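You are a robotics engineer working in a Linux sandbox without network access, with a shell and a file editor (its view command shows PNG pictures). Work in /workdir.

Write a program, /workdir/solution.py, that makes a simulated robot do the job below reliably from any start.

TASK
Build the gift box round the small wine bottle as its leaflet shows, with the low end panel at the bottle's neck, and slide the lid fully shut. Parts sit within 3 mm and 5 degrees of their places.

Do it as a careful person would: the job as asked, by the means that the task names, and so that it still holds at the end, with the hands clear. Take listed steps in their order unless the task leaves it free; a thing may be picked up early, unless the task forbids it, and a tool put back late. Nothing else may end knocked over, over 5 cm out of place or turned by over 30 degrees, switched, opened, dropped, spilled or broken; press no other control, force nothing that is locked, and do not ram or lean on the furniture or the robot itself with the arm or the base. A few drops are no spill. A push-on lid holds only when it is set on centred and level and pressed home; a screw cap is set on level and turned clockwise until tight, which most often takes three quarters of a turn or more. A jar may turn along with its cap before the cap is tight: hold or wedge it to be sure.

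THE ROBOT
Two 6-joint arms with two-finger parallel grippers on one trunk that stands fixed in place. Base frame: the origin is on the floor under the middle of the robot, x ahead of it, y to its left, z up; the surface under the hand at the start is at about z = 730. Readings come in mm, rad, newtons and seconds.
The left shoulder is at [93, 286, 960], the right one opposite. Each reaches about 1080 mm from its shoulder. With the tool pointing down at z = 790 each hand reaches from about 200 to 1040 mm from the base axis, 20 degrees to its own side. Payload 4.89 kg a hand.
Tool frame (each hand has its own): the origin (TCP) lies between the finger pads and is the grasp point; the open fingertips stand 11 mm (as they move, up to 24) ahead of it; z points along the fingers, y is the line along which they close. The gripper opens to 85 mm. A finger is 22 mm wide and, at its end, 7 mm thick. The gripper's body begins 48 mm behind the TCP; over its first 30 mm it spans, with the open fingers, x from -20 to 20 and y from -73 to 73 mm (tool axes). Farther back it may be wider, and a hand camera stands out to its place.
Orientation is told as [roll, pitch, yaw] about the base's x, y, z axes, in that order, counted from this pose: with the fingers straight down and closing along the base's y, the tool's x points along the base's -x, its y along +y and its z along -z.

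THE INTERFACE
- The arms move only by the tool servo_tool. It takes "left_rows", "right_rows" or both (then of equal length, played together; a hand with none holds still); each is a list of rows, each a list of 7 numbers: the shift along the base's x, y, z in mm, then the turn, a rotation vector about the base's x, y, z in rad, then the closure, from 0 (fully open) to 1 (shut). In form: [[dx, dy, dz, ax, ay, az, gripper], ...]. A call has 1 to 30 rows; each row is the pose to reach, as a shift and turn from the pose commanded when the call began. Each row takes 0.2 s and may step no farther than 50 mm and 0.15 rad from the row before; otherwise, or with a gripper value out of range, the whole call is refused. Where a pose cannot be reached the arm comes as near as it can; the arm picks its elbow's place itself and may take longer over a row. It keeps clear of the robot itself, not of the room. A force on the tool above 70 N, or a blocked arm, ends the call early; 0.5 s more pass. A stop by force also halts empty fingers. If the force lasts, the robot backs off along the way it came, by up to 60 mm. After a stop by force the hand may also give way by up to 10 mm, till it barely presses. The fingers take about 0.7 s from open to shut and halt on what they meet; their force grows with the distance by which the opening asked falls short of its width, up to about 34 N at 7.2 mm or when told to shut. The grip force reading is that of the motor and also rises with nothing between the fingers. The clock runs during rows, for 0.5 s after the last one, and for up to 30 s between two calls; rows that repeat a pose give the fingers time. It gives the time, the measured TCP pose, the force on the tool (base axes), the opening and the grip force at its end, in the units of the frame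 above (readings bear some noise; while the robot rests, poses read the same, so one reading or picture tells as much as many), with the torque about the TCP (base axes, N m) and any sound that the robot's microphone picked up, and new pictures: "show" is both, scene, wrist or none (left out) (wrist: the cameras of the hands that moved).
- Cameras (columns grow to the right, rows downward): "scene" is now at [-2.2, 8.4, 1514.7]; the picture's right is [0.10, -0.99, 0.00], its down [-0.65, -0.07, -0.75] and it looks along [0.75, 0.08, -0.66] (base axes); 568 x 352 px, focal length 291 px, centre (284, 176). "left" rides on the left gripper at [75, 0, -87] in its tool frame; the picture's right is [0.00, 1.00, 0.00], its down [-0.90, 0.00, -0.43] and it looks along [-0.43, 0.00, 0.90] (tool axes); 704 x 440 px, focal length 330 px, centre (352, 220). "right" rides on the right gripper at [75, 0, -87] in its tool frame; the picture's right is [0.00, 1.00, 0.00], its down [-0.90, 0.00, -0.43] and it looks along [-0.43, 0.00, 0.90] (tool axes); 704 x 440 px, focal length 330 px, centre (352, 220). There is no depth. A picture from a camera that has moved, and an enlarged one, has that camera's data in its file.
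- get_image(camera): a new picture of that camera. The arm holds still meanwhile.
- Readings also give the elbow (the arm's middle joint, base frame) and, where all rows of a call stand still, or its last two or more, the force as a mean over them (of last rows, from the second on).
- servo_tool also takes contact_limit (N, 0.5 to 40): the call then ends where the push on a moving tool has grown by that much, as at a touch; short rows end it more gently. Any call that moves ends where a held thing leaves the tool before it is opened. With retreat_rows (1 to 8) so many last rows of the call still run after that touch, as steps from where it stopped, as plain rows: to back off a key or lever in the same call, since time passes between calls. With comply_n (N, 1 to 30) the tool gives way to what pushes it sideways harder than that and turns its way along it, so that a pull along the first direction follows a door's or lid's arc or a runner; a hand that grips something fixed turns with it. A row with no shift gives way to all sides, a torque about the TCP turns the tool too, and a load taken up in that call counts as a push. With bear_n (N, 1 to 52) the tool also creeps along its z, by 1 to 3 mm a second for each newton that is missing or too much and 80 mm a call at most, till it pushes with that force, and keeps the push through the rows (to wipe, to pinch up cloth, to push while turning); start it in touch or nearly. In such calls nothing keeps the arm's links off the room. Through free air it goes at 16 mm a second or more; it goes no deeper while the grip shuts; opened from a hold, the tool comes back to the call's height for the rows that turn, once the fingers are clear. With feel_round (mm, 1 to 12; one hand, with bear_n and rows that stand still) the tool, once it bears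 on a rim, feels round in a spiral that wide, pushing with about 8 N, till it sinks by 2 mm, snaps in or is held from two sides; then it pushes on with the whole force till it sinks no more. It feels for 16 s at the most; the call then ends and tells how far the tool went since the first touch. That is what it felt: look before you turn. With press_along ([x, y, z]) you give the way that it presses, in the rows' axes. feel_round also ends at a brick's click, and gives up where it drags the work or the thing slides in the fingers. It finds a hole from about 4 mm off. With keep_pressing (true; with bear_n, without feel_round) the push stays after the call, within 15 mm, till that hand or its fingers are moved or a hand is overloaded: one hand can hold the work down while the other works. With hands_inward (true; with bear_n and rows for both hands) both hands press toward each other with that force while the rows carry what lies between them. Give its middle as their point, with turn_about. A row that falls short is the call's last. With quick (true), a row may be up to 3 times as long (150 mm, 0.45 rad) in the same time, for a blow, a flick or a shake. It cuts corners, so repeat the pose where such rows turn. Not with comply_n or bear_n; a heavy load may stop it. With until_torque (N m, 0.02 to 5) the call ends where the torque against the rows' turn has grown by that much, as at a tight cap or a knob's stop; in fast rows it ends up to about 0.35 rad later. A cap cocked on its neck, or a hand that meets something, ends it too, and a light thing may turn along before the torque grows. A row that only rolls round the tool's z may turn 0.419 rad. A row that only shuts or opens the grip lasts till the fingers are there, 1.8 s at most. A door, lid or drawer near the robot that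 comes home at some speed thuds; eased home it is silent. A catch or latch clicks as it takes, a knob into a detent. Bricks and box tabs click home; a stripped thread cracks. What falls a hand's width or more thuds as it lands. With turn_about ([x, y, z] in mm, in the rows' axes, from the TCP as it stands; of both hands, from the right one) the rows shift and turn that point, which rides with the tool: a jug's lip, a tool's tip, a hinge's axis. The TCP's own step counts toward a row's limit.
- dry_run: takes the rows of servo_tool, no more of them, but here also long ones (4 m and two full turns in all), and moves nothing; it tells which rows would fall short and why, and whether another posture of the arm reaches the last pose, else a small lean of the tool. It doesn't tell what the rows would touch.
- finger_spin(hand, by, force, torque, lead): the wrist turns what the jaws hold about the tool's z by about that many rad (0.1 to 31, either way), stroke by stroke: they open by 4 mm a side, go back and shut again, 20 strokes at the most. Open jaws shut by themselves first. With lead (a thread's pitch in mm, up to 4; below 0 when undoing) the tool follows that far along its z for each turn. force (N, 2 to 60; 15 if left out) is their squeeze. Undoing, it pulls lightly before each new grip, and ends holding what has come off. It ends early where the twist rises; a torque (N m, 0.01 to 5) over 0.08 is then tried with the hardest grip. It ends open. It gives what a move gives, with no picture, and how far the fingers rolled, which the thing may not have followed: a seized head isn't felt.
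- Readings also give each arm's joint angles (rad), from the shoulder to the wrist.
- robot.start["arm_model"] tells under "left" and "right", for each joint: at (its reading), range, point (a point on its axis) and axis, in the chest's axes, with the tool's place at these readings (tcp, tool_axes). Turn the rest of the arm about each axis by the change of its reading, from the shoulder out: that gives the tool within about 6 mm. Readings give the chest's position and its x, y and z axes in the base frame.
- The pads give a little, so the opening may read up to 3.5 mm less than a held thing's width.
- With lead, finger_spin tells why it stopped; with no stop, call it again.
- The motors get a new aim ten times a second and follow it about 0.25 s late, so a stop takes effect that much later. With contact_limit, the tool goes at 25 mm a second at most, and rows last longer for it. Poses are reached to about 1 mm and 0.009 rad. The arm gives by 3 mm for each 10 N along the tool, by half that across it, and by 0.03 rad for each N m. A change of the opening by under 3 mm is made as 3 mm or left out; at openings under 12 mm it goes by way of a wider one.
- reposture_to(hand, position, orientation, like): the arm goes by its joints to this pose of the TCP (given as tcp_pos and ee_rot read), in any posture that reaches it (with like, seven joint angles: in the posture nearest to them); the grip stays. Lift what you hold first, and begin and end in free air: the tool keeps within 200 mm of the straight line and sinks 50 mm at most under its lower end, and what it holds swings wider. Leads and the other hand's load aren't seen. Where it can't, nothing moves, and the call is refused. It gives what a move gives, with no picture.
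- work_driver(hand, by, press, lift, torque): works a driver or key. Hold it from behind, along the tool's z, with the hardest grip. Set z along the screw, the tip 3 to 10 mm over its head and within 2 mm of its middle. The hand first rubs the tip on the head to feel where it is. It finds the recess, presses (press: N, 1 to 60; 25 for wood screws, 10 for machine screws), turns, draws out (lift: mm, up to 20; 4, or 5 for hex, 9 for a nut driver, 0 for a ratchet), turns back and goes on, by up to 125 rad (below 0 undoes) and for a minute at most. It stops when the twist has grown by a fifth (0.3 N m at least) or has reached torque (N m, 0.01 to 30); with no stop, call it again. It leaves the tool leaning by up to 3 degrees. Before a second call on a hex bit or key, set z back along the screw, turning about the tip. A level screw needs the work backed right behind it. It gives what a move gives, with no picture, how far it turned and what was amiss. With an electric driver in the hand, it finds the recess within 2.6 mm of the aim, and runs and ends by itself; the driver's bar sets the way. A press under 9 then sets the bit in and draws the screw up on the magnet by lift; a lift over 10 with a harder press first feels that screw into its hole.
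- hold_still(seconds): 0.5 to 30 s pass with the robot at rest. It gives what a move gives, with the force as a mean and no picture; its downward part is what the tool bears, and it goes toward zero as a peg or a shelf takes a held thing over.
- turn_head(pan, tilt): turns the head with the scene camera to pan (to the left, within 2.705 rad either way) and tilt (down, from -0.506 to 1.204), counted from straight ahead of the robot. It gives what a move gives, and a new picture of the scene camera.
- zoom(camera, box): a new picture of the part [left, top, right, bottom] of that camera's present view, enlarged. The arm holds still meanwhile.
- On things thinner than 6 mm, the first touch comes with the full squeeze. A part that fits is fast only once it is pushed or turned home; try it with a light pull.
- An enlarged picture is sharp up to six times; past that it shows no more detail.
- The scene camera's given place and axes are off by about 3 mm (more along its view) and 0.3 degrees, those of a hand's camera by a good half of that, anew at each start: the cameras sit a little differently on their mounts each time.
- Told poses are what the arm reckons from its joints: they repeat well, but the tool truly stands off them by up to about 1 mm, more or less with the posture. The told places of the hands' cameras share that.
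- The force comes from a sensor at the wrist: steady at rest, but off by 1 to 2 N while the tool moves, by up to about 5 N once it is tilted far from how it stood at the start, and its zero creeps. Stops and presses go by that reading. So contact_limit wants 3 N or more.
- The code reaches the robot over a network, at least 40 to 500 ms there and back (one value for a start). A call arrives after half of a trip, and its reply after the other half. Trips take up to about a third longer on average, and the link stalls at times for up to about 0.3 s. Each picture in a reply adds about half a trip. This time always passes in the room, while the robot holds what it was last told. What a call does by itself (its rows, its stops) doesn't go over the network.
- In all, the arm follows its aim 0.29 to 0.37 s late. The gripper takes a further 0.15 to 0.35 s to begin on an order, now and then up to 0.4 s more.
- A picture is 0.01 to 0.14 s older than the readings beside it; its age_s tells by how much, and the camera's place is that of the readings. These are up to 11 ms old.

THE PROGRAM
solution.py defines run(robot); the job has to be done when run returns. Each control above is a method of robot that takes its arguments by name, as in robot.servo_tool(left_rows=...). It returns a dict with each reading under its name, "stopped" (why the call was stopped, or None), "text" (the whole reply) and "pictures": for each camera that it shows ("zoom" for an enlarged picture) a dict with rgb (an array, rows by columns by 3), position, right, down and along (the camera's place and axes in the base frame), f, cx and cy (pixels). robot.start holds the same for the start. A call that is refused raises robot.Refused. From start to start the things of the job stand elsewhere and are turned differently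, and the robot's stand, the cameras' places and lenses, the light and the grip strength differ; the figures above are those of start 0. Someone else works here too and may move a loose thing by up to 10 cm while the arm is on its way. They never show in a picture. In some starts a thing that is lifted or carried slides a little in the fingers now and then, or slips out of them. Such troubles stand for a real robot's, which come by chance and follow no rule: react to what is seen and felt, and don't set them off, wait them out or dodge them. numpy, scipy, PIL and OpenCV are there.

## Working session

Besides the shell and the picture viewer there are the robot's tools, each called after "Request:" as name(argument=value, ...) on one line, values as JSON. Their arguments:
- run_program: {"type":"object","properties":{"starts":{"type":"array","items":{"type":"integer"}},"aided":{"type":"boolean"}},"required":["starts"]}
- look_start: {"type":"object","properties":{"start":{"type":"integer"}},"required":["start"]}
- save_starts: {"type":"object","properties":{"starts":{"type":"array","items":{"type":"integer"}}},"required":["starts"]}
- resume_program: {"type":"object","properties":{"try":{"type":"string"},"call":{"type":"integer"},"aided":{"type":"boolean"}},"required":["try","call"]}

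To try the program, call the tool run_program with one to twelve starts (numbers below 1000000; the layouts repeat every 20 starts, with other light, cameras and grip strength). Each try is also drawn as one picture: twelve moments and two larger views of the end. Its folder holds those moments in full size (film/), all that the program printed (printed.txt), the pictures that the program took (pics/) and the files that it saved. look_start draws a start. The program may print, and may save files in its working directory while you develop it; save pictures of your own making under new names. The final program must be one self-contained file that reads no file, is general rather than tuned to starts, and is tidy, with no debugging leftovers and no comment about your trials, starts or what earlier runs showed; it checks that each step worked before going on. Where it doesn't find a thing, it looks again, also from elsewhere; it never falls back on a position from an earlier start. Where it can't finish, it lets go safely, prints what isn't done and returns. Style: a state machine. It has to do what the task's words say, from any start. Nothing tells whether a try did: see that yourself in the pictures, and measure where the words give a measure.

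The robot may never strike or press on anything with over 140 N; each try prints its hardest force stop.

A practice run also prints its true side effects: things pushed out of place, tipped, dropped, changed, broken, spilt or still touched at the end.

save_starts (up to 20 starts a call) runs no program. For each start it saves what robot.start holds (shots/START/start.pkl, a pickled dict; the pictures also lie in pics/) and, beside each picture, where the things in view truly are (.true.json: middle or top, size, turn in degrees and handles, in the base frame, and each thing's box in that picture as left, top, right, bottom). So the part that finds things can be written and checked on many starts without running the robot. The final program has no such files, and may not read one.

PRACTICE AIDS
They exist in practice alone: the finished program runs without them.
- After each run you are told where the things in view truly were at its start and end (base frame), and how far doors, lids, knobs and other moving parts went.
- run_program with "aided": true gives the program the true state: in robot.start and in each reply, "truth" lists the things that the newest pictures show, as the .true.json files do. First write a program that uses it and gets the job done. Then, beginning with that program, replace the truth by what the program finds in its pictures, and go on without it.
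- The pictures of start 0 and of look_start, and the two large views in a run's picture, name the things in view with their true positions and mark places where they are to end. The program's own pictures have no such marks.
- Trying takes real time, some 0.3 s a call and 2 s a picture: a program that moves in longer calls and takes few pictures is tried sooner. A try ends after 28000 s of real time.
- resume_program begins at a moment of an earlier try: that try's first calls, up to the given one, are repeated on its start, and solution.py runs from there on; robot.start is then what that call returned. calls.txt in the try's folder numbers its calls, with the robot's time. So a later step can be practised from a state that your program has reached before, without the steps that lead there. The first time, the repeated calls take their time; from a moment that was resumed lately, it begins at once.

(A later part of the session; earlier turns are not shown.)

Request:
run_program(starts=[80001,80002,80005,80007,80009,80010,80012,80014,80015,80017,80018,80019])

```text
start 80001: the program ran to its end; ended at 779 s after 381 calls; force stops 0; side effects: none; picture: runs/053_start80001/film.png
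truly, at the start (base frame, mm): grooved walnut corner post middle [605.0, -95.0, 790.0], turned 0.0 degrees; grooved walnut corner post middle [605.0, -145.0, 790.0], turned -90.0 degrees; grooved walnut corner post middle [605.0, -195.0, 790.0], turned -90.0 degrees; grooved walnut corner post middle [605.0, -245.0, 790.0], turned -180.0 degrees; railed side panel middle [736.0, 420.0, 785.0], turned -90.0 degrees; railed side panel middle [791.0, 420.0, 785.0], turned -90.0 degrees; tall end panel middle [675.0, 356.0, 785.0], turned -90.0 degrees; low end panel middle [675.0, 484.0, 779.0], turned -90.0 degrees; bottle neck cradle middle [620.0, 356.0, 766.0], turned -90.0 degrees; bottle foot cradle middle [548.0, 511.0, 744.0], turned 97.0 degrees; small wine bottle middle [808.0, -300.0, 840.0], turned 78.0 degrees; small sliding lid middle [715.0, -166.0, 769.0], turned -90.0 degrees; teal kit board middle [720.0, 120.0, 748.0], turned -90.0 degrees; mortised gift box floor middle [735.0, 120.0, 749.0], turned -90.0 degrees; gift box leaflet middle [989.0, 345.0, 863.0], turned -90.0 degrees
truly, at the end (base frame, mm): grooved walnut corner post middle [787.0, 228.0, 790.0], turned -180.0 degrees; grooved walnut corner post middle [787.0, 12.0, 790.0], turned 90.0 degrees; grooved walnut corner post middle [683.0, 228.0, 790.0], turned -90.0 degrees; grooved walnut corner post middle [683.0, 12.0, 790.0], turned 0.0 degrees; railed side panel middle [782.0, 120.0, 794.0], turned 90.0 degrees; railed side panel middle [688.0, 120.0, 794.0], turned -90.0 degrees; tall end panel middle [735.0, 228.0, 794.0], turned 0.0 degrees; low end panel middle [735.0, 12.0, 788.0], turned 180.0 degrees; bottle neck cradle middle [735.0, 48.0, 767.0], turned 0.0 degrees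; bottle foot cradle middle [735.0, 180.0, 762.0], turned -180.0 degrees; small wine bottle middle [735.0, 121.0, 788.0], turned -180.0 degrees; small sliding lid middle [735.0, 115.0, 831.0], turned -90.0 degrees
Setback: the low end panel has slipped out of the fingers
The gift box is built and its lid is shut.

start 80002: the program ran to its end; ended at 840 s after 306 calls; force stops 0; side effects: gift post3 on the floor; picture: runs/053_start80002/film.png
truly, at the start (base frame, mm): grooved walnut corner post middle [555.0, -145.0, 790.0], turned 0.0 degrees; grooved walnut corner post middle [555.0, -195.0, 790.0], turned -90.0 degrees; grooved walnut corner post middle [555.0, -245.0, 790.0], turned -90.0 degrees; grooved walnut corner post middle [555.0, -295.0, 790.0], turned -180.0 degrees; railed side panel middle [686.0, 370.0, 785.0], turned -90.0 degrees; railed side panel middle [741.0, 370.0, 785.0], turned -90.0 degrees; tall end panel middle [625.0, 306.0, 785.0], turned -90.0 degrees; low end panel middle [625.0, 434.0, 779.0], turned -90.0 degrees; bottle neck cradle middle [570.0, 306.0, 766.0], turned -90.0 degrees; bottle foot cradle middle [538.0, 462.0, 756.0], turned -80.0 degrees; small wine bottle middle [711.0, -505.0, 756.0], turned -177.0 degrees; small sliding lid middle [665.0, -216.0, 769.0], turned -90.0 degrees; teal kit board middle [670.0, 70.0, 748.0], turned -90.0 degrees; gift box leaflet middle [939.0, 295.0, 863.0], turned -90.0 degrees; mortised gift box floor middle [685.0, 70.0, 749.0], turned -90.0 degrees; ice pail leaflet middle [939.0, -155.0, 863.0], turned -90.0 degrees
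truly, at the end (base frame, mm): grooved walnut corner post middle [736.0, 178.0, 790.0], turned 180.0 degrees; grooved walnut corner post middle [737.0, -38.0, 790.0], turned 90.0 degrees; grooved walnut corner post middle [633.0, 178.0, 790.0], turned -90.0 degrees; grooved walnut corner post middle [597.0, -284.0, 9.0], turned 159.0 degrees; railed side panel middle [686.0, 370.0, 785.0], turned -90.0 degrees; railed side panel middle [741.0, 370.0, 785.0], turned -90.0 degrees; tall end panel middle [625.0, 306.0, 785.0], turned -90.0 degrees; low end panel middle [625.0, 434.0, 779.0], turned -90.0 degrees; bottle neck cradle middle [570.0, 306.0, 766.0], turned -90.0 degrees; bottle foot cradle middle [538.0, 462.0, 756.0], turned -80.0 degrees; small wine bottle middle [711.0, -505.0, 756.0], turned -177.0 degrees; small sliding lid middle [665.0, -216.0, 769.0], turned -90.0 degrees
Setback: the corner post has slipped out of the fingers
Setback: the corner post is not to be found
Setback: the corner post is not to be found
Not built in: corner post, foot cradle, neck cradle, bottle, side panel, side panel, tall end panel, low end panel, lid

start 80005: the program ran to its end; ended at 738 s after 368 calls; force stops 0; side effects: none; picture: runs/053_start80005/film.png
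truly, at the start (base frame, mm): grooved walnut corner post middle [555.0, -195.0, 790.0], turned 0.0 degrees; grooved walnut corner post middle [555.0, -245.0, 790.0], turned -90.0 degrees; grooved walnut corner post middle [555.0, -295.0, 790.0], turned -90.0 degrees; grooved walnut corner post middle [555.0, -345.0, 790.0], turned -180.0 degrees; railed side panel middle [686.0, 320.0, 785.0], turned -90.0 degrees; railed side panel middle [741.0, 320.0, 785.0], turned -90.0 degrees; tall end panel middle [625.0, 256.0, 785.0], turned -90.0 degrees; low end panel middle [625.0, 384.0, 779.0], turned -90.0 degrees; bottle neck cradle middle [570.0, 256.0, 766.0], turned -90.0 degrees; bottle foot cradle middle [495.0, 433.0, 734.0], turned 78.0 degrees; small wine bottle middle [682.0, -549.0, 756.0], turned 0.0 degrees; small sliding lid middle [665.0, -266.0, 769.0], turned -90.0 degrees; mortised gift box floor middle [685.0, 20.0, 749.0], turned -90.0 degrees; gift box leaflet middle [939.0, 245.0, 863.0], turned -90.0 degrees; teal kit board middle [670.0, 20.0, 748.0], turned -90.0 degrees; ice pail leaflet middle [939.0, -205.0, 863.0], turned -90.0 degrees
truly, at the end (base frame, mm): grooved walnut corner post middle [737.0, 128.0, 790.0], turned 180.0 degrees; grooved walnut corner post middle [736.0, -88.0, 790.0], turned 90.0 degrees; grooved walnut corner post middle [633.0, 128.0, 790.0], turned -90.0 degrees; grooved walnut corner post middle [632.0, -88.0, 790.0], turned 0.0 degrees; railed side panel middle [732.0, 20.0, 794.0], turned 90.0 degrees; railed side panel middle [638.0, 19.0, 794.0], turned -90.0 degrees; tall end panel middle [685.0, 128.0, 794.0], turned 0.0 degrees; low end panel middle [684.0, -88.0, 788.0], turned -180.0 degrees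; bottle neck cradle middle [685.0, -52.0, 767.0], turned 180.0 degrees; bottle foot cradle middle [685.0, 80.0, 762.0], turned 0.0 degrees; small wine bottle middle [685.0, 19.0, 788.0], turned 0.0 degrees; small sliding lid middle [685.0, 15.0, 831.0], turned -90.0 degrees
The gift box is built and its lid is shut.

start 80007: the program ran to its end; ended at 956 s after 403 calls; force stops 0; side effects: none; picture: runs/053_start80007/film.png
truly, at the start (base frame, mm): grooved walnut corner post middle [755.0, -145.0, 790.0], turned 0.0 degrees; grooved walnut corner post middle [755.0, -195.0, 790.0], turned -90.0 degrees; grooved walnut corner post middle [755.0, -245.0, 790.0], turned -90.0 degrees; grooved walnut corner post middle [755.0, -295.0, 790.0], turned -180.0 degrees; railed side panel middle [886.0, 370.0, 785.0], turned -90.0 degrees; railed side panel middle [941.0, 370.0, 785.0], turned -90.0 degrees; tall end panel middle [825.0, 306.0, 785.0], turned -90.0 degrees; low end panel middle [825.0, 434.0, 779.0], turned -90.0 degrees; bottle neck cradle middle [770.0, 306.0, 766.0], turned -90.0 degrees; bottle foot cradle middle [996.0, 333.0, 756.0], turned -104.0 degrees; small wine bottle middle [993.0, -322.0, 840.0], turned -164.0 degrees; small sliding lid middle [865.0, -216.0, 769.0], turned -90.0 degrees; teal kit board middle [870.0, 70.0, 748.0], turned -90.0 degrees; mortised gift box floor middle [885.0, 70.0, 749.0], turned -90.0 degrees
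truly, at the end (base frame, mm): grooved walnut corner post middle [937.0, -38.0, 790.0], turned 90.0 degrees; grooved walnut corner post middle [937.0, 179.0, 790.0], turned -180.0 degrees; grooved walnut corner post middle [833.0, 179.0, 790.0], turned -91.0 degrees; grooved walnut corner post middle [833.0, -37.0, 790.0], turned 0.0 degrees; railed side panel middle [932.0, 71.0, 794.0], turned 90.0 degrees; railed side panel middle [838.0, 71.0, 794.0], turned -90.0 degrees; tall end panel middle [884.0, 179.0, 794.0], turned 0.0 degrees; low end panel middle [885.0, -38.0, 788.0], turned 180.0 degrees; small wine bottle middle [885.0, 70.0, 788.0], turned 0.0 degrees; small sliding lid middle [886.0, 65.0, 831.0], turned -90.0 degrees
Setback: the corner post has slipped out of the fingers
Setback: the corner post sticks 5 mm before its seat
The gift box is built and its lid is shut.

start 80009: the program ran to its end; ended at 694 s after 371 calls; force stops 0; side effects: none; picture: runs/053_start80009/film.png
truly, at the start (base frame, mm): grooved walnut corner post middle [655.0, -195.0, 790.0], turned 0.0 degrees; grooved walnut corner post middle [655.0, -245.0, 790.0], turned -90.0 degrees; grooved walnut corner post middle [655.0, -295.0, 790.0], turned -90.0 degrees; grooved walnut corner post middle [655.0, -345.0, 790.0], turned -180.0 degrees; railed side panel middle [786.0, 320.0, 785.0], turned -90.0 degrees; railed side panel middle [841.0, 320.0, 785.0], turned -90.0 degrees; tall end panel middle [725.0, 256.0, 785.0], turned -90.0 degrees; low end panel middle [725.0, 384.0, 779.0], turned -90.0 degrees; bottle neck cradle middle [670.0, 256.0, 766.0], turned -90.0 degrees; bottle foot cradle middle [642.0, 177.0, 756.0],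 turned -40.0 degrees; small wine bottle middle [866.0, -411.0, 840.0], turned 67.0 degrees; small sliding lid middle [765.0, -266.0, 769.0], turned -90.0 degrees; teal kit board middle [770.0, 20.0, 748.0], turned -90.0 degrees; mortised gift box floor middle [785.0, 20.0, 749.0], turned -90.0 degrees; gift box leaflet middle [1039.0, 245.0, 863.0], turned -90.0 degrees
truly, at the end (base frame, mm): grooved walnut corner post middle [837.0, 128.0, 790.0], turned 180.0 degrees; grooved walnut corner post middle [836.0, -88.0, 790.0], turned 90.0 degrees; grooved walnut corner post middle [733.0, 128.0, 790.0], turned -90.0 degrees; grooved walnut corner post middle [732.0, -88.0, 790.0], turned 0.0 degrees; railed side panel middle [831.0, 20.0, 794.0], turned 90.0 degrees; railed side panel middle [738.0, 20.0, 794.0], turned -90.0 degrees; tall end panel middle [785.0, 128.0, 794.0], turned 0.0 degrees; low end panel middle [784.0, -88.0, 788.0], turned -180.0 degrees; bottle neck cradle middle [785.0, -52.0, 767.0], turned 180.0 degrees; small wine bottle middle [785.0, 20.0, 788.0], turned -1.0 degrees; small sliding lid middle [785.0, 14.0, 831.0], turned -90.0 degrees
Setback: the corner post sticks 7 mm before its seat
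Setback: the corner post sticks 7 mm before its seat
The gift box is built and its lid is shut.

start 80010: the program ran to its end; ended at 878 s after 428 calls; force stops 0; side effects: none; picture: runs/053_start80010/film.png
truly, at the start (base frame, mm): grooved walnut corner post middle [755.0, -195.0, 790.0], turned 0.0 degrees; grooved walnut corner post middle [755.0, -245.0, 790.0], turned -90.0 degrees; grooved walnut corner post middle [755.0, -295.0, 790.0], turned -90.0 degrees; grooved walnut corner post middle [755.0, -345.0, 790.0], turned -180.0 degrees; railed side panel middle [886.0, 320.0, 785.0], turned -90.0 degrees; railed side panel middle [941.0, 320.0, 785.0], turned -90.0 degrees; tall end panel middle [825.0, 256.0, 785.0], turned -90.0 degrees; low end panel middle [825.0, 384.0, 779.0], turned -90.0 degrees; bottle neck cradle middle [770.0, 256.0, 766.0], turned -90.0 degrees; bottle foot cradle middle [736.0, 369.0, 756.0], turned 103.0 degrees; small wine bottle middle [980.0, -318.0, 840.0], turned -179.0 degrees; small sliding lid middle [865.0, -266.0, 769.0], turned -90.0 degrees
truly, at the end (base frame, mm): grooved walnut corner post middle [937.0, -88.0, 790.0], turned 90.0 degrees; grooved walnut corner post middle [937.0, 128.0, 790.0], turned 180.0 degrees; grooved walnut corner post middle [833.0, 128.0, 790.0], turned -90.0 degrees; grooved walnut corner post middle [833.0, -88.0, 790.0], turned 0.0 degrees; railed side panel middle [932.0, 20.0, 794.0], turned 90.0 degrees; railed side panel middle [838.0, 20.0, 794.0], turned -90.0 degrees; tall end panel middle [885.0, 128.0, 794.0], turned 0.0 degrees; low end panel middle [885.0, -89.0, 788.0], turned -180.0 degrees; small wine bottle middle [885.0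, 20.0, 788.0], turned 180.0 degrees; small sliding lid middle [885.0, 14.0, 831.0], turned -90.0 degrees
Setback: the corner post sticks 6 mm before its seat
Setback: the corner post sticks 6 mm before its seat
Setback: the corner post sticks 6 mm before its seat
Setback: the corner post sticks 6 mm before its seat
Setback: the foot cradle sticks 6 mm before its seat
Setback: the foot cradle sticks 7 mm before its seat
Setback: the foot cradle sticks 7 mm before its seat
Setback: the foot cradle sticks 7 mm before its seat
The gift box is built and its lid is shut.

start 80012: the program ran to its end; ended at 832 s after 366 calls; force stops 0; side effects: none; picture: runs/053_start80012/film.png
truly, at the start (base frame, mm): grooved walnut corner post middle [705.0, -145.0, 790.0], turned 0.0 degrees; grooved walnut corner post middle [705.0, -195.0, 790.0], turned -90.0 degrees; grooved walnut corner post middle [705.0, -245.0, 790.0], turned -90.0 degrees; grooved walnut corner post middle [705.0, -295.0, 790.0], turned -180.0 degrees; railed side panel middle [836.0, 370.0, 785.0], turned -90.0 degrees; railed side panel middle [891.0, 370.0, 785.0], turned -90.0 degrees; tall end panel middle [775.0, 306.0, 785.0], turned -90.0 degrees; low end panel middle [775.0, 434.0, 779.0], turned -90.0 degrees; bottle neck cradle middle [720.0, 306.0, 766.0], turned -90.0 degrees; bottle foot cradle middle [687.0, 450.0, 756.0], turned -80.0 degrees; small wine bottle middle [941.0, -294.0, 840.0], turned 45.0 degrees; small sliding lid middle [815.0, -216.0, 769.0], turned -90.0 degrees; teal kit board middle [820.0, 70.0, 748.0], turned -90.0 degrees; mortised gift box floor middle [835.0, 70.0, 749.0], turned -90.0 degrees
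truly, at the end (base frame, mm): grooved walnut corner post middle [887.0, 178.0, 790.0], turned -180.0 degrees; grooved walnut corner post middle [886.0, -38.0, 790.0], turned 90.0 degrees; grooved walnut corner post middle [782.0, 178.0, 790.0], turned -90.0 degrees; grooved walnut corner post middle [782.0, -38.0, 790.0], turned 0.0 degrees; railed side panel middle [881.0, 71.0, 794.0], turned 90.0 degrees; railed side panel middle [787.0, 70.0, 794.0], turned -90.0 degrees; tall end panel middle [834.0, 179.0, 794.0], turned 0.0 degrees; low end panel middle [834.0, -38.0, 788.0], turned -180.0 degrees; bottle neck cradle middle [834.0, -2.0, 767.0], turned -180.0 degrees; small wine bottle middle [834.0, 72.0, 788.0], turned -180.0 degrees; small sliding lid middle [835.0, 65.0, 831.0], turned -90.0 degrees
Setback: the corner post sticks 6 mm before its seat
The gift box is built and its lid is shut.

start 80014: the program ran to its end; ended at 751 s after 368 calls; force stops 0; side effects: none; picture: runs/053_start80014/film.png
truly, at the start (base frame, mm): grooved walnut corner post middle [655.0, -295.0, 790.0], turned 0.0 degrees; grooved walnut corner post middle [655.0, -345.0, 790.0], turned -90.0 degrees; grooved walnut corner post middle [655.0, -395.0, 790.0], turned -90.0 degrees; grooved walnut corner post middle [655.0, -445.0, 790.0], turned -180.0 degrees; railed side panel middle [786.0, 220.0, 785.0], turned -90.0 degrees; railed side panel middle [841.0, 220.0, 785.0], turned -90.0 degrees; tall end panel middle [725.0, 156.0, 785.0], turned -90.0 degrees; low end panel middle [725.0, 284.0, 779.0], turned -90.0 degrees; bottle neck cradle middle [670.0, 156.0, 766.0], turned -90.0 degrees; bottle foot cradle middle [597.0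, 222.0, 744.0], turned 84.0 degrees; small wine bottle middle [880.0, -420.0, 840.0], turned -5.0 degrees; small sliding lid middle [765.0, -366.0, 769.0], turned -90.0 degrees; teal kit board middle [770.0, -80.0, 748.0], turned -90.0 degrees; mortised gift box floor middle [785.0, -80.0, 749.0], turned -90.0 degrees
truly, at the end (base frame, mm): grooved walnut corner post middle [837.0, 28.0, 790.0], turned 180.0 degrees; grooved walnut corner post middle [836.0, -188.0, 790.0], turned 90.0 degrees; grooved walnut corner post middle [733.0, 29.0, 790.0], turned -90.0 degrees; grooved walnut corner post middle [732.0, -188.0, 790.0], turned 0.0 degrees; railed side panel middle [832.0, -79.0, 794.0], turned 90.0 degrees; railed side panel middle [738.0, -79.0, 794.0], turned -90.0 degrees; tall end panel middle [786.0, 29.0, 794.0], turned 0.0 degrees; low end panel middle [784.0, -188.0, 788.0], turned -180.0 degrees; small wine bottle middle [785.0, -79.0, 788.0], turned 0.0 degrees; small sliding lid middle [785.0, -85.0, 831.0], turned -90.0 degrees
Setback: the corner post sticks 6 mm before its seat
The gift box is built and its lid is shut.

start 80015: the program ran to its end; ended at 756 s after 423 calls; force stops 0; side effects: none; picture: runs/053_start80015/film.png
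truly, at the start (base frame, mm): grooved walnut corner post middle [555.0, -245.0, 790.0], turned 0.0 degrees; grooved walnut corner post middle [555.0, -295.0, 790.0], turned -90.0 degrees; grooved walnut corner post middle [555.0, -345.0, 790.0], turned -90.0 degrees; grooved walnut corner post middle [555.0, -395.0, 790.0], turned -180.0 degrees; railed side panel middle [686.0, 270.0, 785.0], turned -90.0 degrees; railed side panel middle [741.0, 270.0, 785.0], turned -90.0 degrees; tall end panel middle [625.0, 206.0, 785.0], turned -90.0 degrees; low end panel middle [625.0, 334.0, 779.0], turned -90.0 degrees; bottle neck cradle middle [570.0, 206.0, 766.0], turned -90.0 degrees; bottle foot cradle middle [793.0, 262.0, 756.0], turned -73.0 degrees; small wine bottle middle [754.0, -378.0, 840.0], turned 95.0 degrees; small sliding lid middle [665.0, -316.0, 769.0], turned -90.0 degrees; mortised gift box floor middle [685.0, -30.0, 749.0], turned -90.0 degrees; ice pail leaflet middle [939.0, -255.0, 863.0], turned -90.0 degrees; teal kit board middle [670.0, -30.0, 748.0], turned -90.0 degrees; gift box leaflet middle [939.0, 195.0, 863.0], turned -90.0 degrees
truly, at the end (base frame, mm): grooved walnut corner post middle [738.0, 78.0, 790.0], turned 180.0 degrees; grooved walnut corner post middle [737.0, -138.0, 790.0], turned 90.0 degrees; grooved walnut corner post middle [633.0, 78.0, 790.0], turned -90.0 degrees; grooved walnut corner post middle [633.0, -138.0, 790.0], turned 0.0 degrees; railed side panel middle [733.0, -30.0, 794.0], turned 90.0 degrees; railed side panel middle [639.0, -30.0, 794.0], turned -90.0 degrees; tall end panel middle [686.0, 78.0, 794.0], turned 0.0 degrees; low end panel middle [685.0, -138.0, 788.0], turned 0.0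 degrees; bottle neck cradle middle [685.0, -102.0, 767.0], turned 180.0 degrees; bottle foot cradle middle [686.0, 30.0, 762.0], turned 180.0 degrees; small wine bottle middle [685.0, -30.0, 788.0], turned 0.0 degrees; small sliding lid middle [685.0, -36.0, 831.0], turned -90.0 degrees
Setback: the corner post sticks 6 mm before its seat
Setback: the corner post sticks 6 mm before its seat
Setback: the foot cradle sticks 7 mm before its seat
Setback: the foot cradle sticks 7 mm before its seat
Setback: the foot cradle sticks 7 mm before its seat
Setback: the foot cradle sticks 7 mm before its seat
The gift box is built and its lid is shut.

start 80017: the program ran to its end; ended at 687 s after 356 calls; force stops 0; side effects: none; picture: runs/053_start80017/film.png
truly, at the start (base frame, mm): grooved walnut corner post middle [655.0, -245.0, 790.0], turned 0.0 degrees; grooved walnut corner post middle [655.0, -295.0, 790.0], turned -90.0 degrees; grooved walnut corner post middle [655.0, -345.0, 790.0], turned -90.0 degrees; grooved walnut corner post middle [655.0, -395.0, 790.0], turned -180.0 degrees; railed side panel middle [786.0, 270.0, 785.0], turned -90.0 degrees; railed side panel middle [841.0, 270.0, 785.0], turned -90.0 degrees; tall end panel middle [725.0, 206.0, 785.0], turned -90.0 degrees; low end panel middle [725.0, 334.0, 779.0], turned -90.0 degrees; bottle neck cradle middle [670.0, 206.0, 766.0], turned -90.0 degrees; bottle foot cradle middle [658.0, 17.0, 756.0], turned -163.0 degrees; small wine bottle middle [852.0, -597.0, 756.0], turned -179.0 degrees; small sliding lid middle [765.0, -316.0, 769.0], turned -90.0 degrees; teal kit board middle [770.0, -30.0, 748.0], turned -90.0 degrees; mortised gift box floor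 middle [785.0, -30.0, 749.0], turned -90.0 degrees
truly, at the end (base frame, mm): grooved walnut corner post middle [837.0, 78.0, 790.0], turned -180.0 degrees; grooved walnut corner post middle [837.0, -138.0, 790.0], turned 90.0 degrees; grooved walnut corner post middle [733.0, 78.0, 790.0], turned -90.0 degrees; grooved walnut corner post middle [733.0, -138.0, 790.0], turned 0.0 degrees; railed side panel middle [832.0, -30.0, 794.0], turned 90.0 degrees; railed side panel middle [738.0, -30.0, 794.0], turned -90.0 degrees; tall end panel middle [785.0, 78.0, 794.0], turned 0.0 degrees; low end panel middle [785.0, -138.0, 788.0], turned -180.0 degrees; small wine bottle middle [785.0, -30.0, 788.0], turned 180.0 degrees; small sliding lid middle [785.0, -36.0, 831.0], turned -90.0 degrees
The gift box is built and its lid is shut.

start 80018: the program ran to its end; ended at 894 s after 454 calls; force stops 0; side effects: none; picture: runs/053_start80018/film.png
truly, at the start (base frame, mm): grooved walnut corner post middle [655.0, -295.0, 790.0], turned 0.0 degrees; grooved walnut corner post middle [655.0, -345.0, 790.0], turned -90.0 degrees; grooved walnut corner post middle [655.0, -395.0, 790.0], turned -90.0 degrees; grooved walnut corner post middle [655.0, -445.0, 790.0], turned -180.0 degrees; railed side panel middle [786.0, 220.0, 785.0], turned -90.0 degrees; railed side panel middle [841.0, 220.0, 785.0], turned -90.0 degrees; tall end panel middle [725.0, 156.0, 785.0], turned -90.0 degrees; low end panel middle [725.0, 284.0, 779.0], turned -90.0 degrees; bottle neck cradle middle [670.0, 156.0, 766.0], turned -90.0 degrees; bottle foot cradle middle [594.0, 94.0, 734.0], turned 80.0 degrees; small wine bottle middle [823.0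, -657.0, 756.0], turned 180.0 degrees; small sliding lid middle [765.0, -366.0, 769.0], turned -90.0 degrees; teal kit board middle [770.0, -80.0, 748.0], turned -90.0 degrees; mortised gift box floor middle [785.0, -80.0, 749.0], turned -90.0 degrees
truly, at the end (base frame, mm): grooved walnut corner post middle [837.0, 30.0, 790.0], turned -180.0 degrees; grooved walnut corner post middle [838.0, -186.0, 790.0], turned 89.0 degrees; grooved walnut corner post middle [733.0, 29.0, 790.0], turned -90.0 degrees; grooved walnut corner post middle [734.0, -187.0, 790.0], turned 0.0 degrees; railed side panel middle [833.0, -78.0, 794.0], turned 90.0 degrees; railed side panel middle [739.0, -78.0, 794.0], turned -90.0 degrees; tall end panel middle [785.0, 29.0, 794.0], turned 0.0 degrees; low end panel middle [786.0, -187.0, 788.0], turned -180.0 degrees; small wine bottle middle [785.0, -79.0, 788.0], turned -180.0 degrees; small sliding lid middle [785.0, -84.0, 831.0], turned -90.0 degrees
Setback: the corner post has slipped out of the fingers
Setback: the foot cradle has slipped out of the fingers
Setback: the foot cradle sticks 7 mm before its seat
Setback: the neck cradle sticks 6 mm before its seat
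The gift box is built and its lid is shut.

start 80019: the program ran to its end; ended at 732 s after 386 calls; force stops 0; side effects: none; picture: runs/053_start80019/film.png
truly, at the start (base frame, mm): grooved walnut corner post middle [655.0, -245.0, 790.0], turned 0.0 degrees; grooved walnut corner post middle [655.0, -295.0, 790.0], turned -90.0 degrees; grooved walnut corner post middle [655.0, -345.0, 790.0], turned -90.0 degrees; grooved walnut corner post middle [655.0, -395.0, 790.0], turned -180.0 degrees; railed side panel middle [786.0, 270.0, 785.0], turned -90.0 degrees; railed side panel middle [841.0, 270.0, 785.0], turned -90.0 degrees; tall end panel middle [725.0, 206.0, 785.0], turned -90.0 degrees; low end panel middle [725.0, 334.0, 779.0], turned -90.0 degrees; bottle neck cradle middle [670.0, 206.0, 766.0], turned -90.0 degrees; bottle foot cradle middle [582.0, 336.0, 734.0], turned 121.0 degrees; small wine bottle middle [805.0, -609.0, 756.0], turned 179.0 degrees; small sliding lid middle [765.0, -316.0, 769.0], turned -90.0 degrees; teal kit board middle [770.0, -30.0, 748.0], turned -90.0 degrees; mortised gift box floor middle [785.0, -30.0, 749.0], turned -90.0 degrees
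truly, at the end (base frame, mm): grooved walnut corner post middle [837.0, 78.0, 790.0], turned 180.0 degrees; grooved walnut corner post middle [837.0, -138.0, 790.0], turned 90.0 degrees; grooved walnut corner post middle [733.0, 78.0, 790.0], turned -90.0 degrees; grooved walnut corner post middle [733.0, -138.0, 790.0], turned 0.0 degrees; railed side panel middle [832.0, -29.0, 794.0], turned 90.0 degrees; railed side panel middle [739.0, -30.0, 794.0], turned -90.0 degrees; tall end panel middle [786.0, 78.0, 794.0], turned 0.0 degrees; low end panel middle [785.0, -138.0, 788.0], turned -180.0 degrees; small wine bottle middle [785.0, -30.0, 788.0], turned -180.0 degrees; small sliding lid middle [785.0, -35.0, 831.0], turned -90.0 degrees
The gift box is built and its lid is shut.
```

View /workdir/runs/053_start80002/film.png

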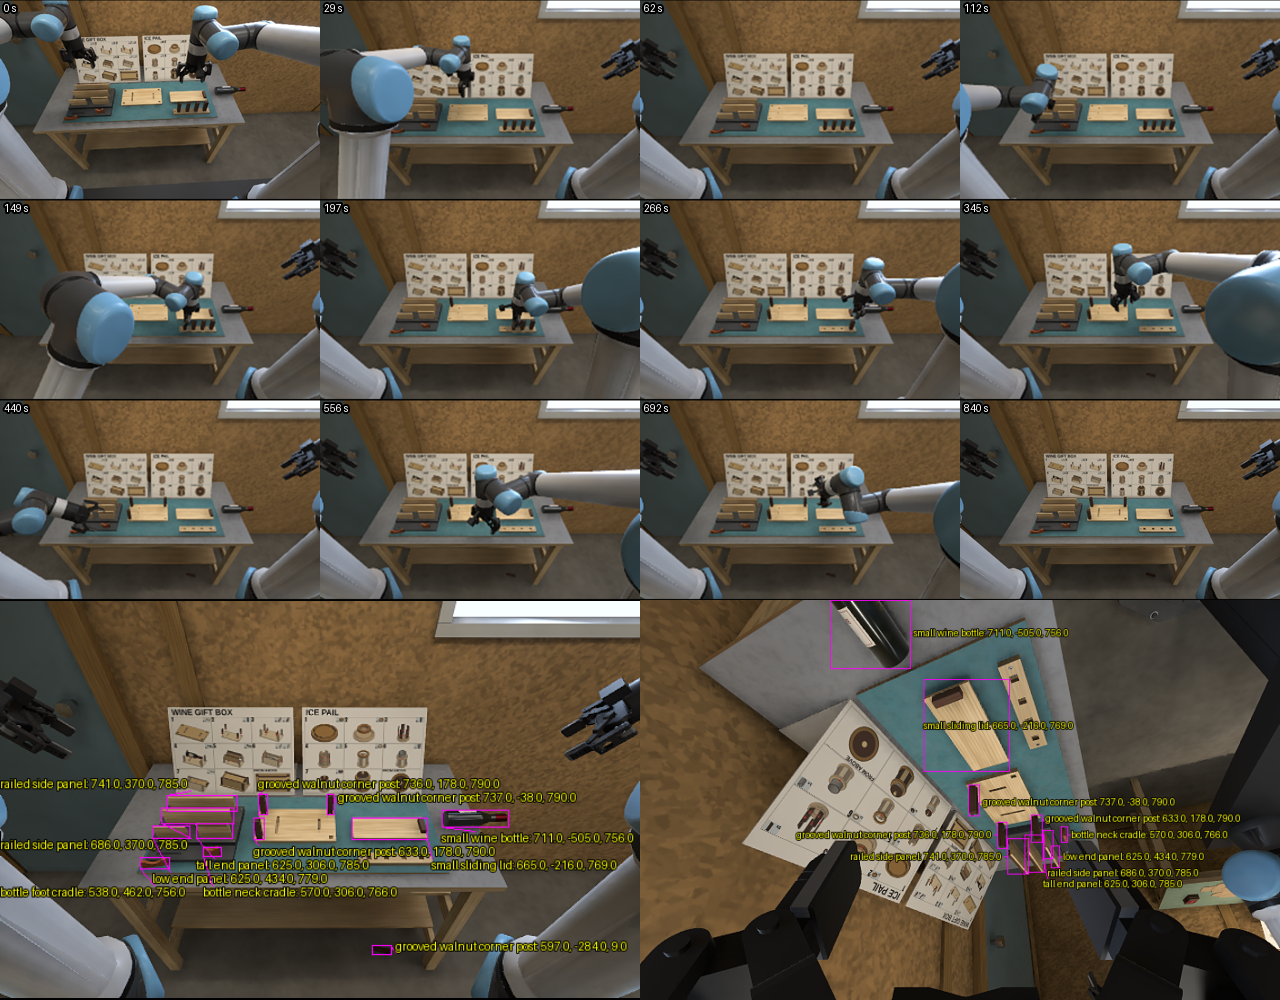

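```bash
cd /workdir; sed -n '95,135p' runs/053_start80002/calls.txt | tr '\n' ';'; ls runs/053_start80002/pics | grep png | sed -n '35,75p' | tr '\n' ' '; cat dev/src/f_planner.py
```

```text
95 230.8 s servo_tool;96 231.2 s get_image;97 231.7 s zoom;98 236.2 s servo_tool;99 238.4 s servo_tool;100 241.1 s servo_tool;101 246.4 s servo_tool;102 246.8 s get_image;103 247.3 s zoom;104 247.8 s zoom;105 250.1 s servo_tool;106 254.5 s servo_tool;107 256.4 s servo_tool;108 258.8 s servo_tool;109 259.1 s get_image;110 259.7 s zoom;111 260.2 s zoom;112 265.8 s servo_tool;113 266.2 s get_image;114 266.7 s zoom;115 271.2 s servo_tool;116 273.4 s servo_tool;117 276.1 s servo_tool;118 280.3 s servo_tool;119 281.8 s servo_tool;120 285.8 s servo_tool;121 288.2 s servo_tool;122 288.5 s zoom;123 289.1 s zoom;124 289.6 s zoom;125 290.2 s zoom;126 303.4 s servo_tool;127 303.7 s get_image;128 311.3 s servo_tool;129 313.3 s servo_tool;130 313.6 s get_image;131 314.1 s zoom;132 322.8 s servo_tool;133 323.3 s get_image;134 331.0 s servo_tool;135 333.0 s servo_tool;065_left.png 066_zoom.png 067_zoom.png 070_left.png 071_zoom.png 078_left.png 079_zoom.png 080_zoom.png 088_left.png 089_zoom.png 090_zoom.png 095_right.png 096_zoom.png 103_right.png 104_zoom.png 105_zoom.png 113_right.png 114_zoom.png 115_zoom.png 117_right.png 118_zoom.png 124_right.png 125_zoom.png 126_zoom.png 132_right.png 133_zoom.png 134_zoom.png 137_right.png 138_zoom.png 147_zoom.png 148_zoom.png 149_zoom.png 150_zoom.png 153_right.png 156_right.png 157_zoom.png 160_right.png 163_right.png 164_zoom.png 167_right.png 169_right.png # ---------------------------------------------------------------------------- planning grasps and ways

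STAND_OFF = 65.0
HOVER_GAP = 22.0
WAY_GAP = 12.0
LOAD_SLIP = 12.0
EASY_GAP = 4.0
TOUCH_GAP = 0.8


@dataclass(eq=False)
class Grasp:
    """A tool pose in the part's frame, the width between the pads, and how poor a hold it is."""
    pose: np.ndarray
    width: float
    cost: float


@dataclass
class Plan:
    """How an arm takes a part, which counts as turned about its z by `twin`, or how far it shoves it."""
    cost: float
    part: Part
    arm: Arm
    grasp: Grasp = None
    twin: float = 0.0
    opening: float = FULL_OPENING
    direct: bool = True
    shove: np.ndarray = None


@functools.lru_cache(None)
def grasps_of(kind):
    """All the ways to hold a part at its sites with enough of the pads on it."""
    grasps = []
    for rank, (axis, span) in enumerate(kind.sites):
        box = boxes(span)[0]
        middle, half, closing = box[3], box[4], np.eye(3)[axis]
        width = 2 * half[axis]
        steps = [np.arange(0.5 - h, h) if k != axis else [0.0] for k, h in enumerate(half)]
        face = np.array(list(itertools.product(*steps)))
        shallow = itertools.product(range(0, 360, 90), (0, -3, -5.8))
        for angle, bite in (*itertools.product(np.arange(0, 360, 7.5), (12, 9, 6, 3, 2)), *shallow):
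            ahead = placed(frame(turn=angle * closing), np.roll(closing, 1))
            across = np.cross(closing, ahead)
            area = np.sum((np.abs(face @ across) < 11) & (face @ ahead < bite))
            tcp = middle + (bite - fingertip(width)) * ahead
            cost = 0.7 * rank + 7 * (1 - area / min(len(face), 500)) + abs(bite - 9) / 20
            for sign in (1, -1) if area >= 60 else ():
                grasps.append(Grasp(from_axes(sign * across, sign * closing, ahead, tcp), width, cost))

    def gap(grasp, solids):
        return clearance(placed_boxes(grasp.pose, solids(round(grasp.width))), kind.shape.solids)

    return [grasp for grasp in grasps if gap(grasp, palm_solids) > 1 and gap(grasp, finger_solids) > -0.6]


def lean_cost(pose):
    lean = np.degrees(np.arccos(np.clip(-pose[2, 2], -1, 1)))
    return lean / 20 + (lean / 45) ** 2 if lean < 70 else np.inf


def hand_solids(opening):
    return np.concatenate([finger_solids(round(opening)), grown(palm_solids(round(opening)), 2.0)])


class Planner:
    """Chooses grasps, viewpoints and ways that the arms can reach without touching anything."""

    def __init__(self, bench, arms):
        self.bench, self.arms = bench, arms

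    @property
    def empty_arms(self):
        return [arm for arm in self.arms if not arm.load]

    def gap(self, arm, pose, opening, obstacles, load=None):
        """The room left round an arm at a tool pose; minus infinity where it can't get."""
        posture = arm.posture(pose)
        if posture is None:
            return -np.inf
        hand = hand_solids(opening) if load is None else np.concatenate([hand_solids(opening), load])
        return clearance(np.concatenate([placed_boxes(pose, hand), grown(posture.links, 10.0)]), obstacles)

    def rate(self, arm, grasp, poses, obstacles):
        """The cost of working at these tool poses, and how wide the fingers can open at the first."""
        postures = [arm.posture(pose) for pose in poses]
        if None in postures or (shut := min(self.gap(arm, p, grasp.width, obstacles) for p in poses)) < TOUCH_GAP:
            return np.inf, None
        spare, spin = min(p.spare_reach for p in postures), max(abs(p.spin) for p in postures)
        cost = np.interp(spare, (6, 16, 45), (6.5, 2.4, 0)) + max(0, spin - 100) / 40
        cost += max(0, -arm.side * poses[0][1, 3]) / 150
        options = [(np.inf, None)]
        for wider, penalty in ((20, 0), (10, 0.7), (6, 1.5)):
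            opening = min(FULL_OPENING, grasp.width + wider)
            gap = min(shut, *(self.gap(arm, pose, opening, obstacles) for pose in poses[:2]))
            if gap >= TOUCH_GAP:
                options.append((cost + penalty + np.interp(gap, (TOUCH_GAP, 2.3, EASY_GAP), (3.5, 1.2, 0)), opening))
        return min(options)

    def rate_pick(self, arm, grasp, pose, obstacles):
        tool = pose @ grasp.pose
        return self.rate(arm, grasp, [tool, backed(tool, STAND_OFF), shifted(tool, 30 * Z)], obstacles)

    def rate_place(self, arm, grasp, step, obstacles, last=0.0):
        entry = STEPS[step][0].entries[0]
        tools = [self.bench.seat(step, short) @ grasp.pose for short in (last, entry / 2, entry + HOVER_GAP)]
        return self.rate(arm, grasp, [tools[0], backed(tools[0], 25), *tools[1:]], obstacles)

    def nearest_to_seat(self, arm, step):
        """How near to its seat an arm can bring its load as it now lies in the fingers.

        None if that is not well inside the box.
        """
        held = Grasp(inverse(arm.hold), arm.opening, 0.0)
        obstacles = grown(self.bench.obstacles(arm.load), -1.0)
        shorts = np.arange(0, STEPS[step][0].entries[0] / 3, 4)
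        return next((last for last in shorts if self.rate_place(arm, held, step, obstacles, last)[0] < np.inf), None)

    def picks(self, part, seat=None):
        """The ways to take a part as (least cost, twin, grasp), the most promising first."""
        options = []
        for twin in part.kind.twins:
            pose = part.pose @ level(0, 0, 0, twin)
            for grasp in grasps_of(part.kind):
                cost = grasp.cost + lean_cost(pose @ grasp.pose)
                options.append((cost if seat is None else cost + lean_cost(seat @ grasp.pose), twin, grasp))
        return sorted((option for option in options if option[0] < np.inf), key=lambda option: option[0])

    def plan(self, part, step):
        """The best way for one hand to bring a part to its seat; None if there is none."""
        obstacles, best = self.bench.obstacles(part), None
        for least, twin, grasp in self.picks(part, self.bench.seat(step)):
            if best and least > best.cost - 0.3:
                break
            for arm in self.empty_arms:
                cost, opening = self.rate_pick(arm, grasp, part.pose @ level(0, 0, 0, twin), obstacles)
                if cost < np.inf:
                    cost += least + self.rate_place(arm, grasp, step, obstacles)[0]
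                if cost < (best.cost if best else np.inf):
                    best = Plan(cost, part, arm, grasp, twin, opening)
        return best

    def plan_fetch(self, part, step):
        """A way to take a part, if possible so that the other hand can take it over; None if there is none."""
        obstacles, tried = self.bench.obstacles(part), []
        for least, twin, grasp in self.picks(part) if self.empty_arms == self.arms else ():
            for arm in self.arms:
                if any(arm is plan.arm and is_near(grasp.pose, plan.grasp.pose, 10, 20) for plan in tried):
                    continue
                cost, opening = self.rate_pick(arm, grasp, part.pose @ level(0, 0, 0, twin), obstacles)
                if cost < 7:
                    tried.append(Plan(least + cost + 20, part, arm, grasp, twin, opening, direct=False))
                    if self.plan_meeting(part, step, arm, grasp.pose, grasp.width):
                        return replace(tried[-1], cost=least + cost)
        return min(tried, key=lambda plan: plan.cost, default=None)

    def plan_shove(self, part, step):
        """A way to shove a part with shut fingers to where it can be taken, else into the open, if there is one."""
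        obstacles, slim = self.bench.obstacles(part), grown(part.solids, -2.0)
        axes = [unit(axis * (1, 1, 0)) for axis in (*part.pose[:3, :3].T, X, Y) if abs(axis[2]) < 0.7]
        steep = [(twin, grasp) for _, twin, grasp in self.picks(part) if (part.pose @ grasp.pose)[2, 2] < -0.97]
        things, plans = np.concatenate([other.solids for other in self.bench.bodies[1:] if other is not part]), []
        for distance, axis, sign in itertools.product((25, 50, 80, 120, 160), axes, (1, -1)):
            shove = sign * distance * axis
            moved = Part(part.kind, shifted(part.pose, shove))
            swept = np.concatenate([placed_boxes(frame(share * shove), slim) for share in np.linspace(0.2, 1, 9)])
            if placed(inverse(self.bench.board.pose), moved.middle)[0] < -200 or clearance(swept, obstacles) < 0:
                continue
            for arm, tool in itertools.islice(self.shoving_poses(part, shove, obstacles), 1):
                plan = Plan(distance, part, arm, Grasp(inverse(part.pose) @ tool, 0.0, 0.0), opening=0.0, shove=shove)
                if any(self.rate_pick(taker, grasp, moved.pose @ level(0, 0, 0, twin), obstacles)[0] < 2
                       for twin, grasp in steep for taker in self.empty_arms):
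                    return plan
                plans.append(replace(plan, cost=300 + distance / 10 - clearance(moved.solids, things)))
        return min(plans, key=lambda plan: plan.cost, default=None)

    def shoving_poses(self, part, shove, obstacles):
        """Arms and tool poses with the shut fingertips just behind a part, the lowest first."""
        way, points = unit(shove), np.concatenate([placed(part.pose, part.shape.marks[:, 0]), part.corners])
        behind = (part.middle - points) @ way
        rear = points[behind > behind.max() - 6]
        spot = (rear.min(0) + rear.max(0)) / 2 - 17 * way
        for z in np.arange(part.corners[:, 2].min() + 1.5, rear[:, 2].max() - 2):
            for lean, yaw, arm in itertools.product((0, 20), (90, -90, 0, 180), self.empty_arms):
                turn = arm.leaning(spot, lean) @ level(0, 0, 0, heading(way) + yaw)
                tool = backed(shifted(turn @ TOOL_DOWN, (*spot[:2], z + lean / 5)), fingertip(0))
                poses = [shifted(tool, by) for by in (0 * Z, STAND_OFF * Z, 0.3 * shove, 0.6 * shove, 1.1 * shove)]
                if all(self.gap(arm, pose, 0, obstacles) > 1.3 for pose in poses) and \
                        self.gap(arm, tool, 0, part.solids) > 2:
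                    yield arm, tool

    def plan_meeting(self, part, step, giver, held, width):
        """Where a hand, at pose `held` in the part's frame, offers the part, and how the other takes it."""
        taker = next(arm for arm in self.arms if arm is not giver)
        obstacles, seat = self.bench.obstacles(part), self.bench.seat(step)
        giving = placed_boxes(held, np.concatenate([hand_solids(width), hand_solids(min(FULL_OPENING, width + 14))]))
        options = [(grasp.cost + lean_cost(seat @ grasp.pose), grasp) for grasp in grasps_of(part.kind)]
        for cost, grasp in sorted(options, key=lambda option: option[0]):
            wide = min(FULL_OPENING, grasp.width + 20)
            if cost == np.inf or not 55 < angle_between(held[:3, 2], grasp.pose[:3, 2]) < 140 or min(
                    clearance(placed_boxes(grasp.pose, hand_solids(w)), giving) for w in (wide, grasp.width)) < 2.5:
                continue
            if self.rate_place(taker, grasp, step, obstacles)[0] == np.inf:
                continue
            for pose in self.meeting_poses(part, giver, held, grasp.pose):
                tools = [(giver, pose @ held), (taker, pose @ grasp.pose)]
                gaps = [self.gap(arm, backed(tool, back), FULL_OPENING, obstacles)
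                        for arm, tool in tools for back in (0, STAND_OFF)]
                if min(gaps) > 20 and clearance(placed_boxes(pose, part.shape.solids), obstacles) > 25 and \
                        clearance(*(arm.posture(tool).links for arm, tool in tools)) > 50:
                    return pose @ held, Plan(cost, part, taker, grasp, 0, wide)
        return None

    def meeting_for(self, giver, step):
        """The meeting for what a hand now holds, if the other one is free."""
        return self.empty_arms and self.plan_meeting(giver.load, step, giver, inverse(giver.hold), round(giver.opening))

    def meeting_poses(self, part, giver, held, taken):
        """Poses of a part over the board's front in which each hand comes from its own side."""
        down, across = unit(held[:3, 2] + taken[:3, 2]), unit(held[:3, 2] - taken[:3, 2])
        own = from_axes(across, down, np.cross(across, down), part.shape.middle)
        for x, height, tip, yaw in itertools.product((-135, -185), (45, 75, 110, 160), (0, 25), (0, 30, -30)):
            place = placed(self.bench.board.pose, (x, 0, height))
            upright = from_axes(-giver.side * Y, -Z, giver.side * X, (0, 0, 0))
            yield level(*place, yaw) @ frame(turn=-tip * Y) @ upright @ inverse(own)

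    def free_place(self, arm):
        """A tool pose that has the load just above the bare strip of table beside the board, and within its edge."""
        obstacles, load = self.surroundings(arm)
        foot = np.append(arm.load.middle[:2], arm.load.corners[:, 2].min())
        things = np.concatenate([body.solids for body in self.bench.bodies if body is not arm.load])
        for yaw, x in itertools.product(sorted(range(-120, 121, 20), key=abs), (-60, 0, -120, 60)):
            move = level(*placed(self.bench.board.pose, (x, arm.side * 505, TABLE_TOP + 30)), yaw) @ frame(-foot)
            pose, spanned = move @ arm.pose, placed(inverse(self.bench.board.pose) @ move, arm.load.corners)
            if np.abs(spanned[:, 1]).max() < TABLE_SPAN[1, 1] - 10 and clearance(placed_boxes(pose, load), things) > 5 \
                    and self.gap(arm, pose, arm.opening, obstacles, load) > WAY_GAP:
                return pose
        return None

    def surroundings(self, arm, slip=LOAD_SLIP):
        """What an arm has to keep clear of as things stand, and the room its load needs, in the tool's frame."""
        others = [grown(other.solids, 0 if other.load or arm.load else 25) for other in self.arms if other is not arm]
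        load = grown(placed_boxes(arm.hold, arm.load.shape.solids), slip) if arm.load else None
        return np.concatenate([self.bench.obstacles(arm.load), *others]), load

    def way(self, arm, goal):
        """Rows to a tool pose, if possible with room for a load to slide. None if no way is free."""
        return self.way_within(arm, goal, *self.surroundings(arm)) or (
            arm.load and self.way_within(arm, goal, *self.surroundings(arm, 0.0)))

    def way_within(self, arm, goal, obstacles, load):
        """Rows to a tool pose: straight, or else up, across and down."""

        def gap(pose):
            return self.gap(arm, pose, arm.opening, obstacles, load)

        def is_free(poses, margin):
            return all(gap(pose) >= margin for pose in poses[::-1])

        def pulled(pose, by):
            return shifted(pose, by * unit((arm.base - pose[:3, 3]) * (1, 1, 0)))

        @functools.lru_cache(None)
        def vias(end, height):
            pose = (arm.pose, goal)[end]
            places = [pulled(shifted(pose, (height - pose[2, 3]) * Z), by) for by in (0, 40, 90, 160)]
            return [via for via in places if gap(via) >= WAY_GAP and is_free(between(pose, via, 15.0), margins[end])]

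        margins = [min(WAY_GAP, gap(pose) - 1) for pose in (arm.pose, goal)]
        if margins[1] < -1:
            return None
        straight = between(arm.pose, goal, 20.0)
        if is_free(straight, WAY_GAP if len(straight) > 2 else min(margins)):
            return between(arm.pose, goal)
        top = max(arm.pose[2, 3], goal[2, 3])
        for bow, turns, rise in itertools.product((0, 130), (0, 1, -1), (0, 10, 30, 50, 75, 100, 150, 220, -40)):
            for first, last in itertools.product(vias(0, top + rise)[:2], vias(1, top + rise)[:2]):
                across = between(first, last, 25.0, turns)
                across = [pulled(pose, bow * np.sin(np.pi * (k + 1) / len(across))) for k, pose in enumerate(across)]
                if is_free(across, WAY_GAP):
                    across = [row for a, b in zip([first] + across, across) for row in between(a, b, 40.0)]
                    return between(arm.pose, first) + across + between(last, goal)
        return None

    def viewpoints(self, arm, target, distance, yaws=(0, 45, -45, 90, -90), leans=(0, 15, 30, 45), tilts=(0,)):
        """Tool poses from which a hand looks at a point, the steepest first.

        The hand tilts towards its camera, is turned by a yaw from the arm's own direction,
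        and leans back towards its shoulder.
        """
        in_tool = placed(HAND_CAMERA, distance * unit((0, -0.15, 1)))
        obstacles, _ = self.surroundings(arm)
        for lean, tilt, yaw in itertools.product(leans, tilts, yaws):
            turn = arm.leaning(target, lean) @ level(0, 0, 0, heading(target - arm.base) + yaw)
            turn = turn @ frame(turn=-tilt * Y) @ TOOL_DOWN
            pose = shifted(turn, target - placed(turn, in_tool))
            if self.gap(arm, pose, FULL_OPENING, obstacles) > 20:
                yield pose

    def clearest_viewpoints(self, arm, points, distance, views=()):
        """Viewpoints that show most of some points, best first: steep ones, across the earlier lines of sight."""
        target, scenery = points.mean(0), np.concatenate([body.solids for body in self.bench.bodies])

        def merit(pose):
            eye = placed(pose, HAND_CAMERA[:3, 3])
            sight = unit(eye - target)
            spread = min([0.7] + [np.linalg.norm(cross(sight, unit(view.eye - target))) for view in views])
            return np.mean(~hidden(eye, points, scenery)) * (1 + sight[2]) * spread

        poses = self.viewpoints(arm, target, distance, range(-100, 101, 25), (0, 20, 40), (-25, 0))
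        return sorted(poses, key=merit, reverse=True)
```

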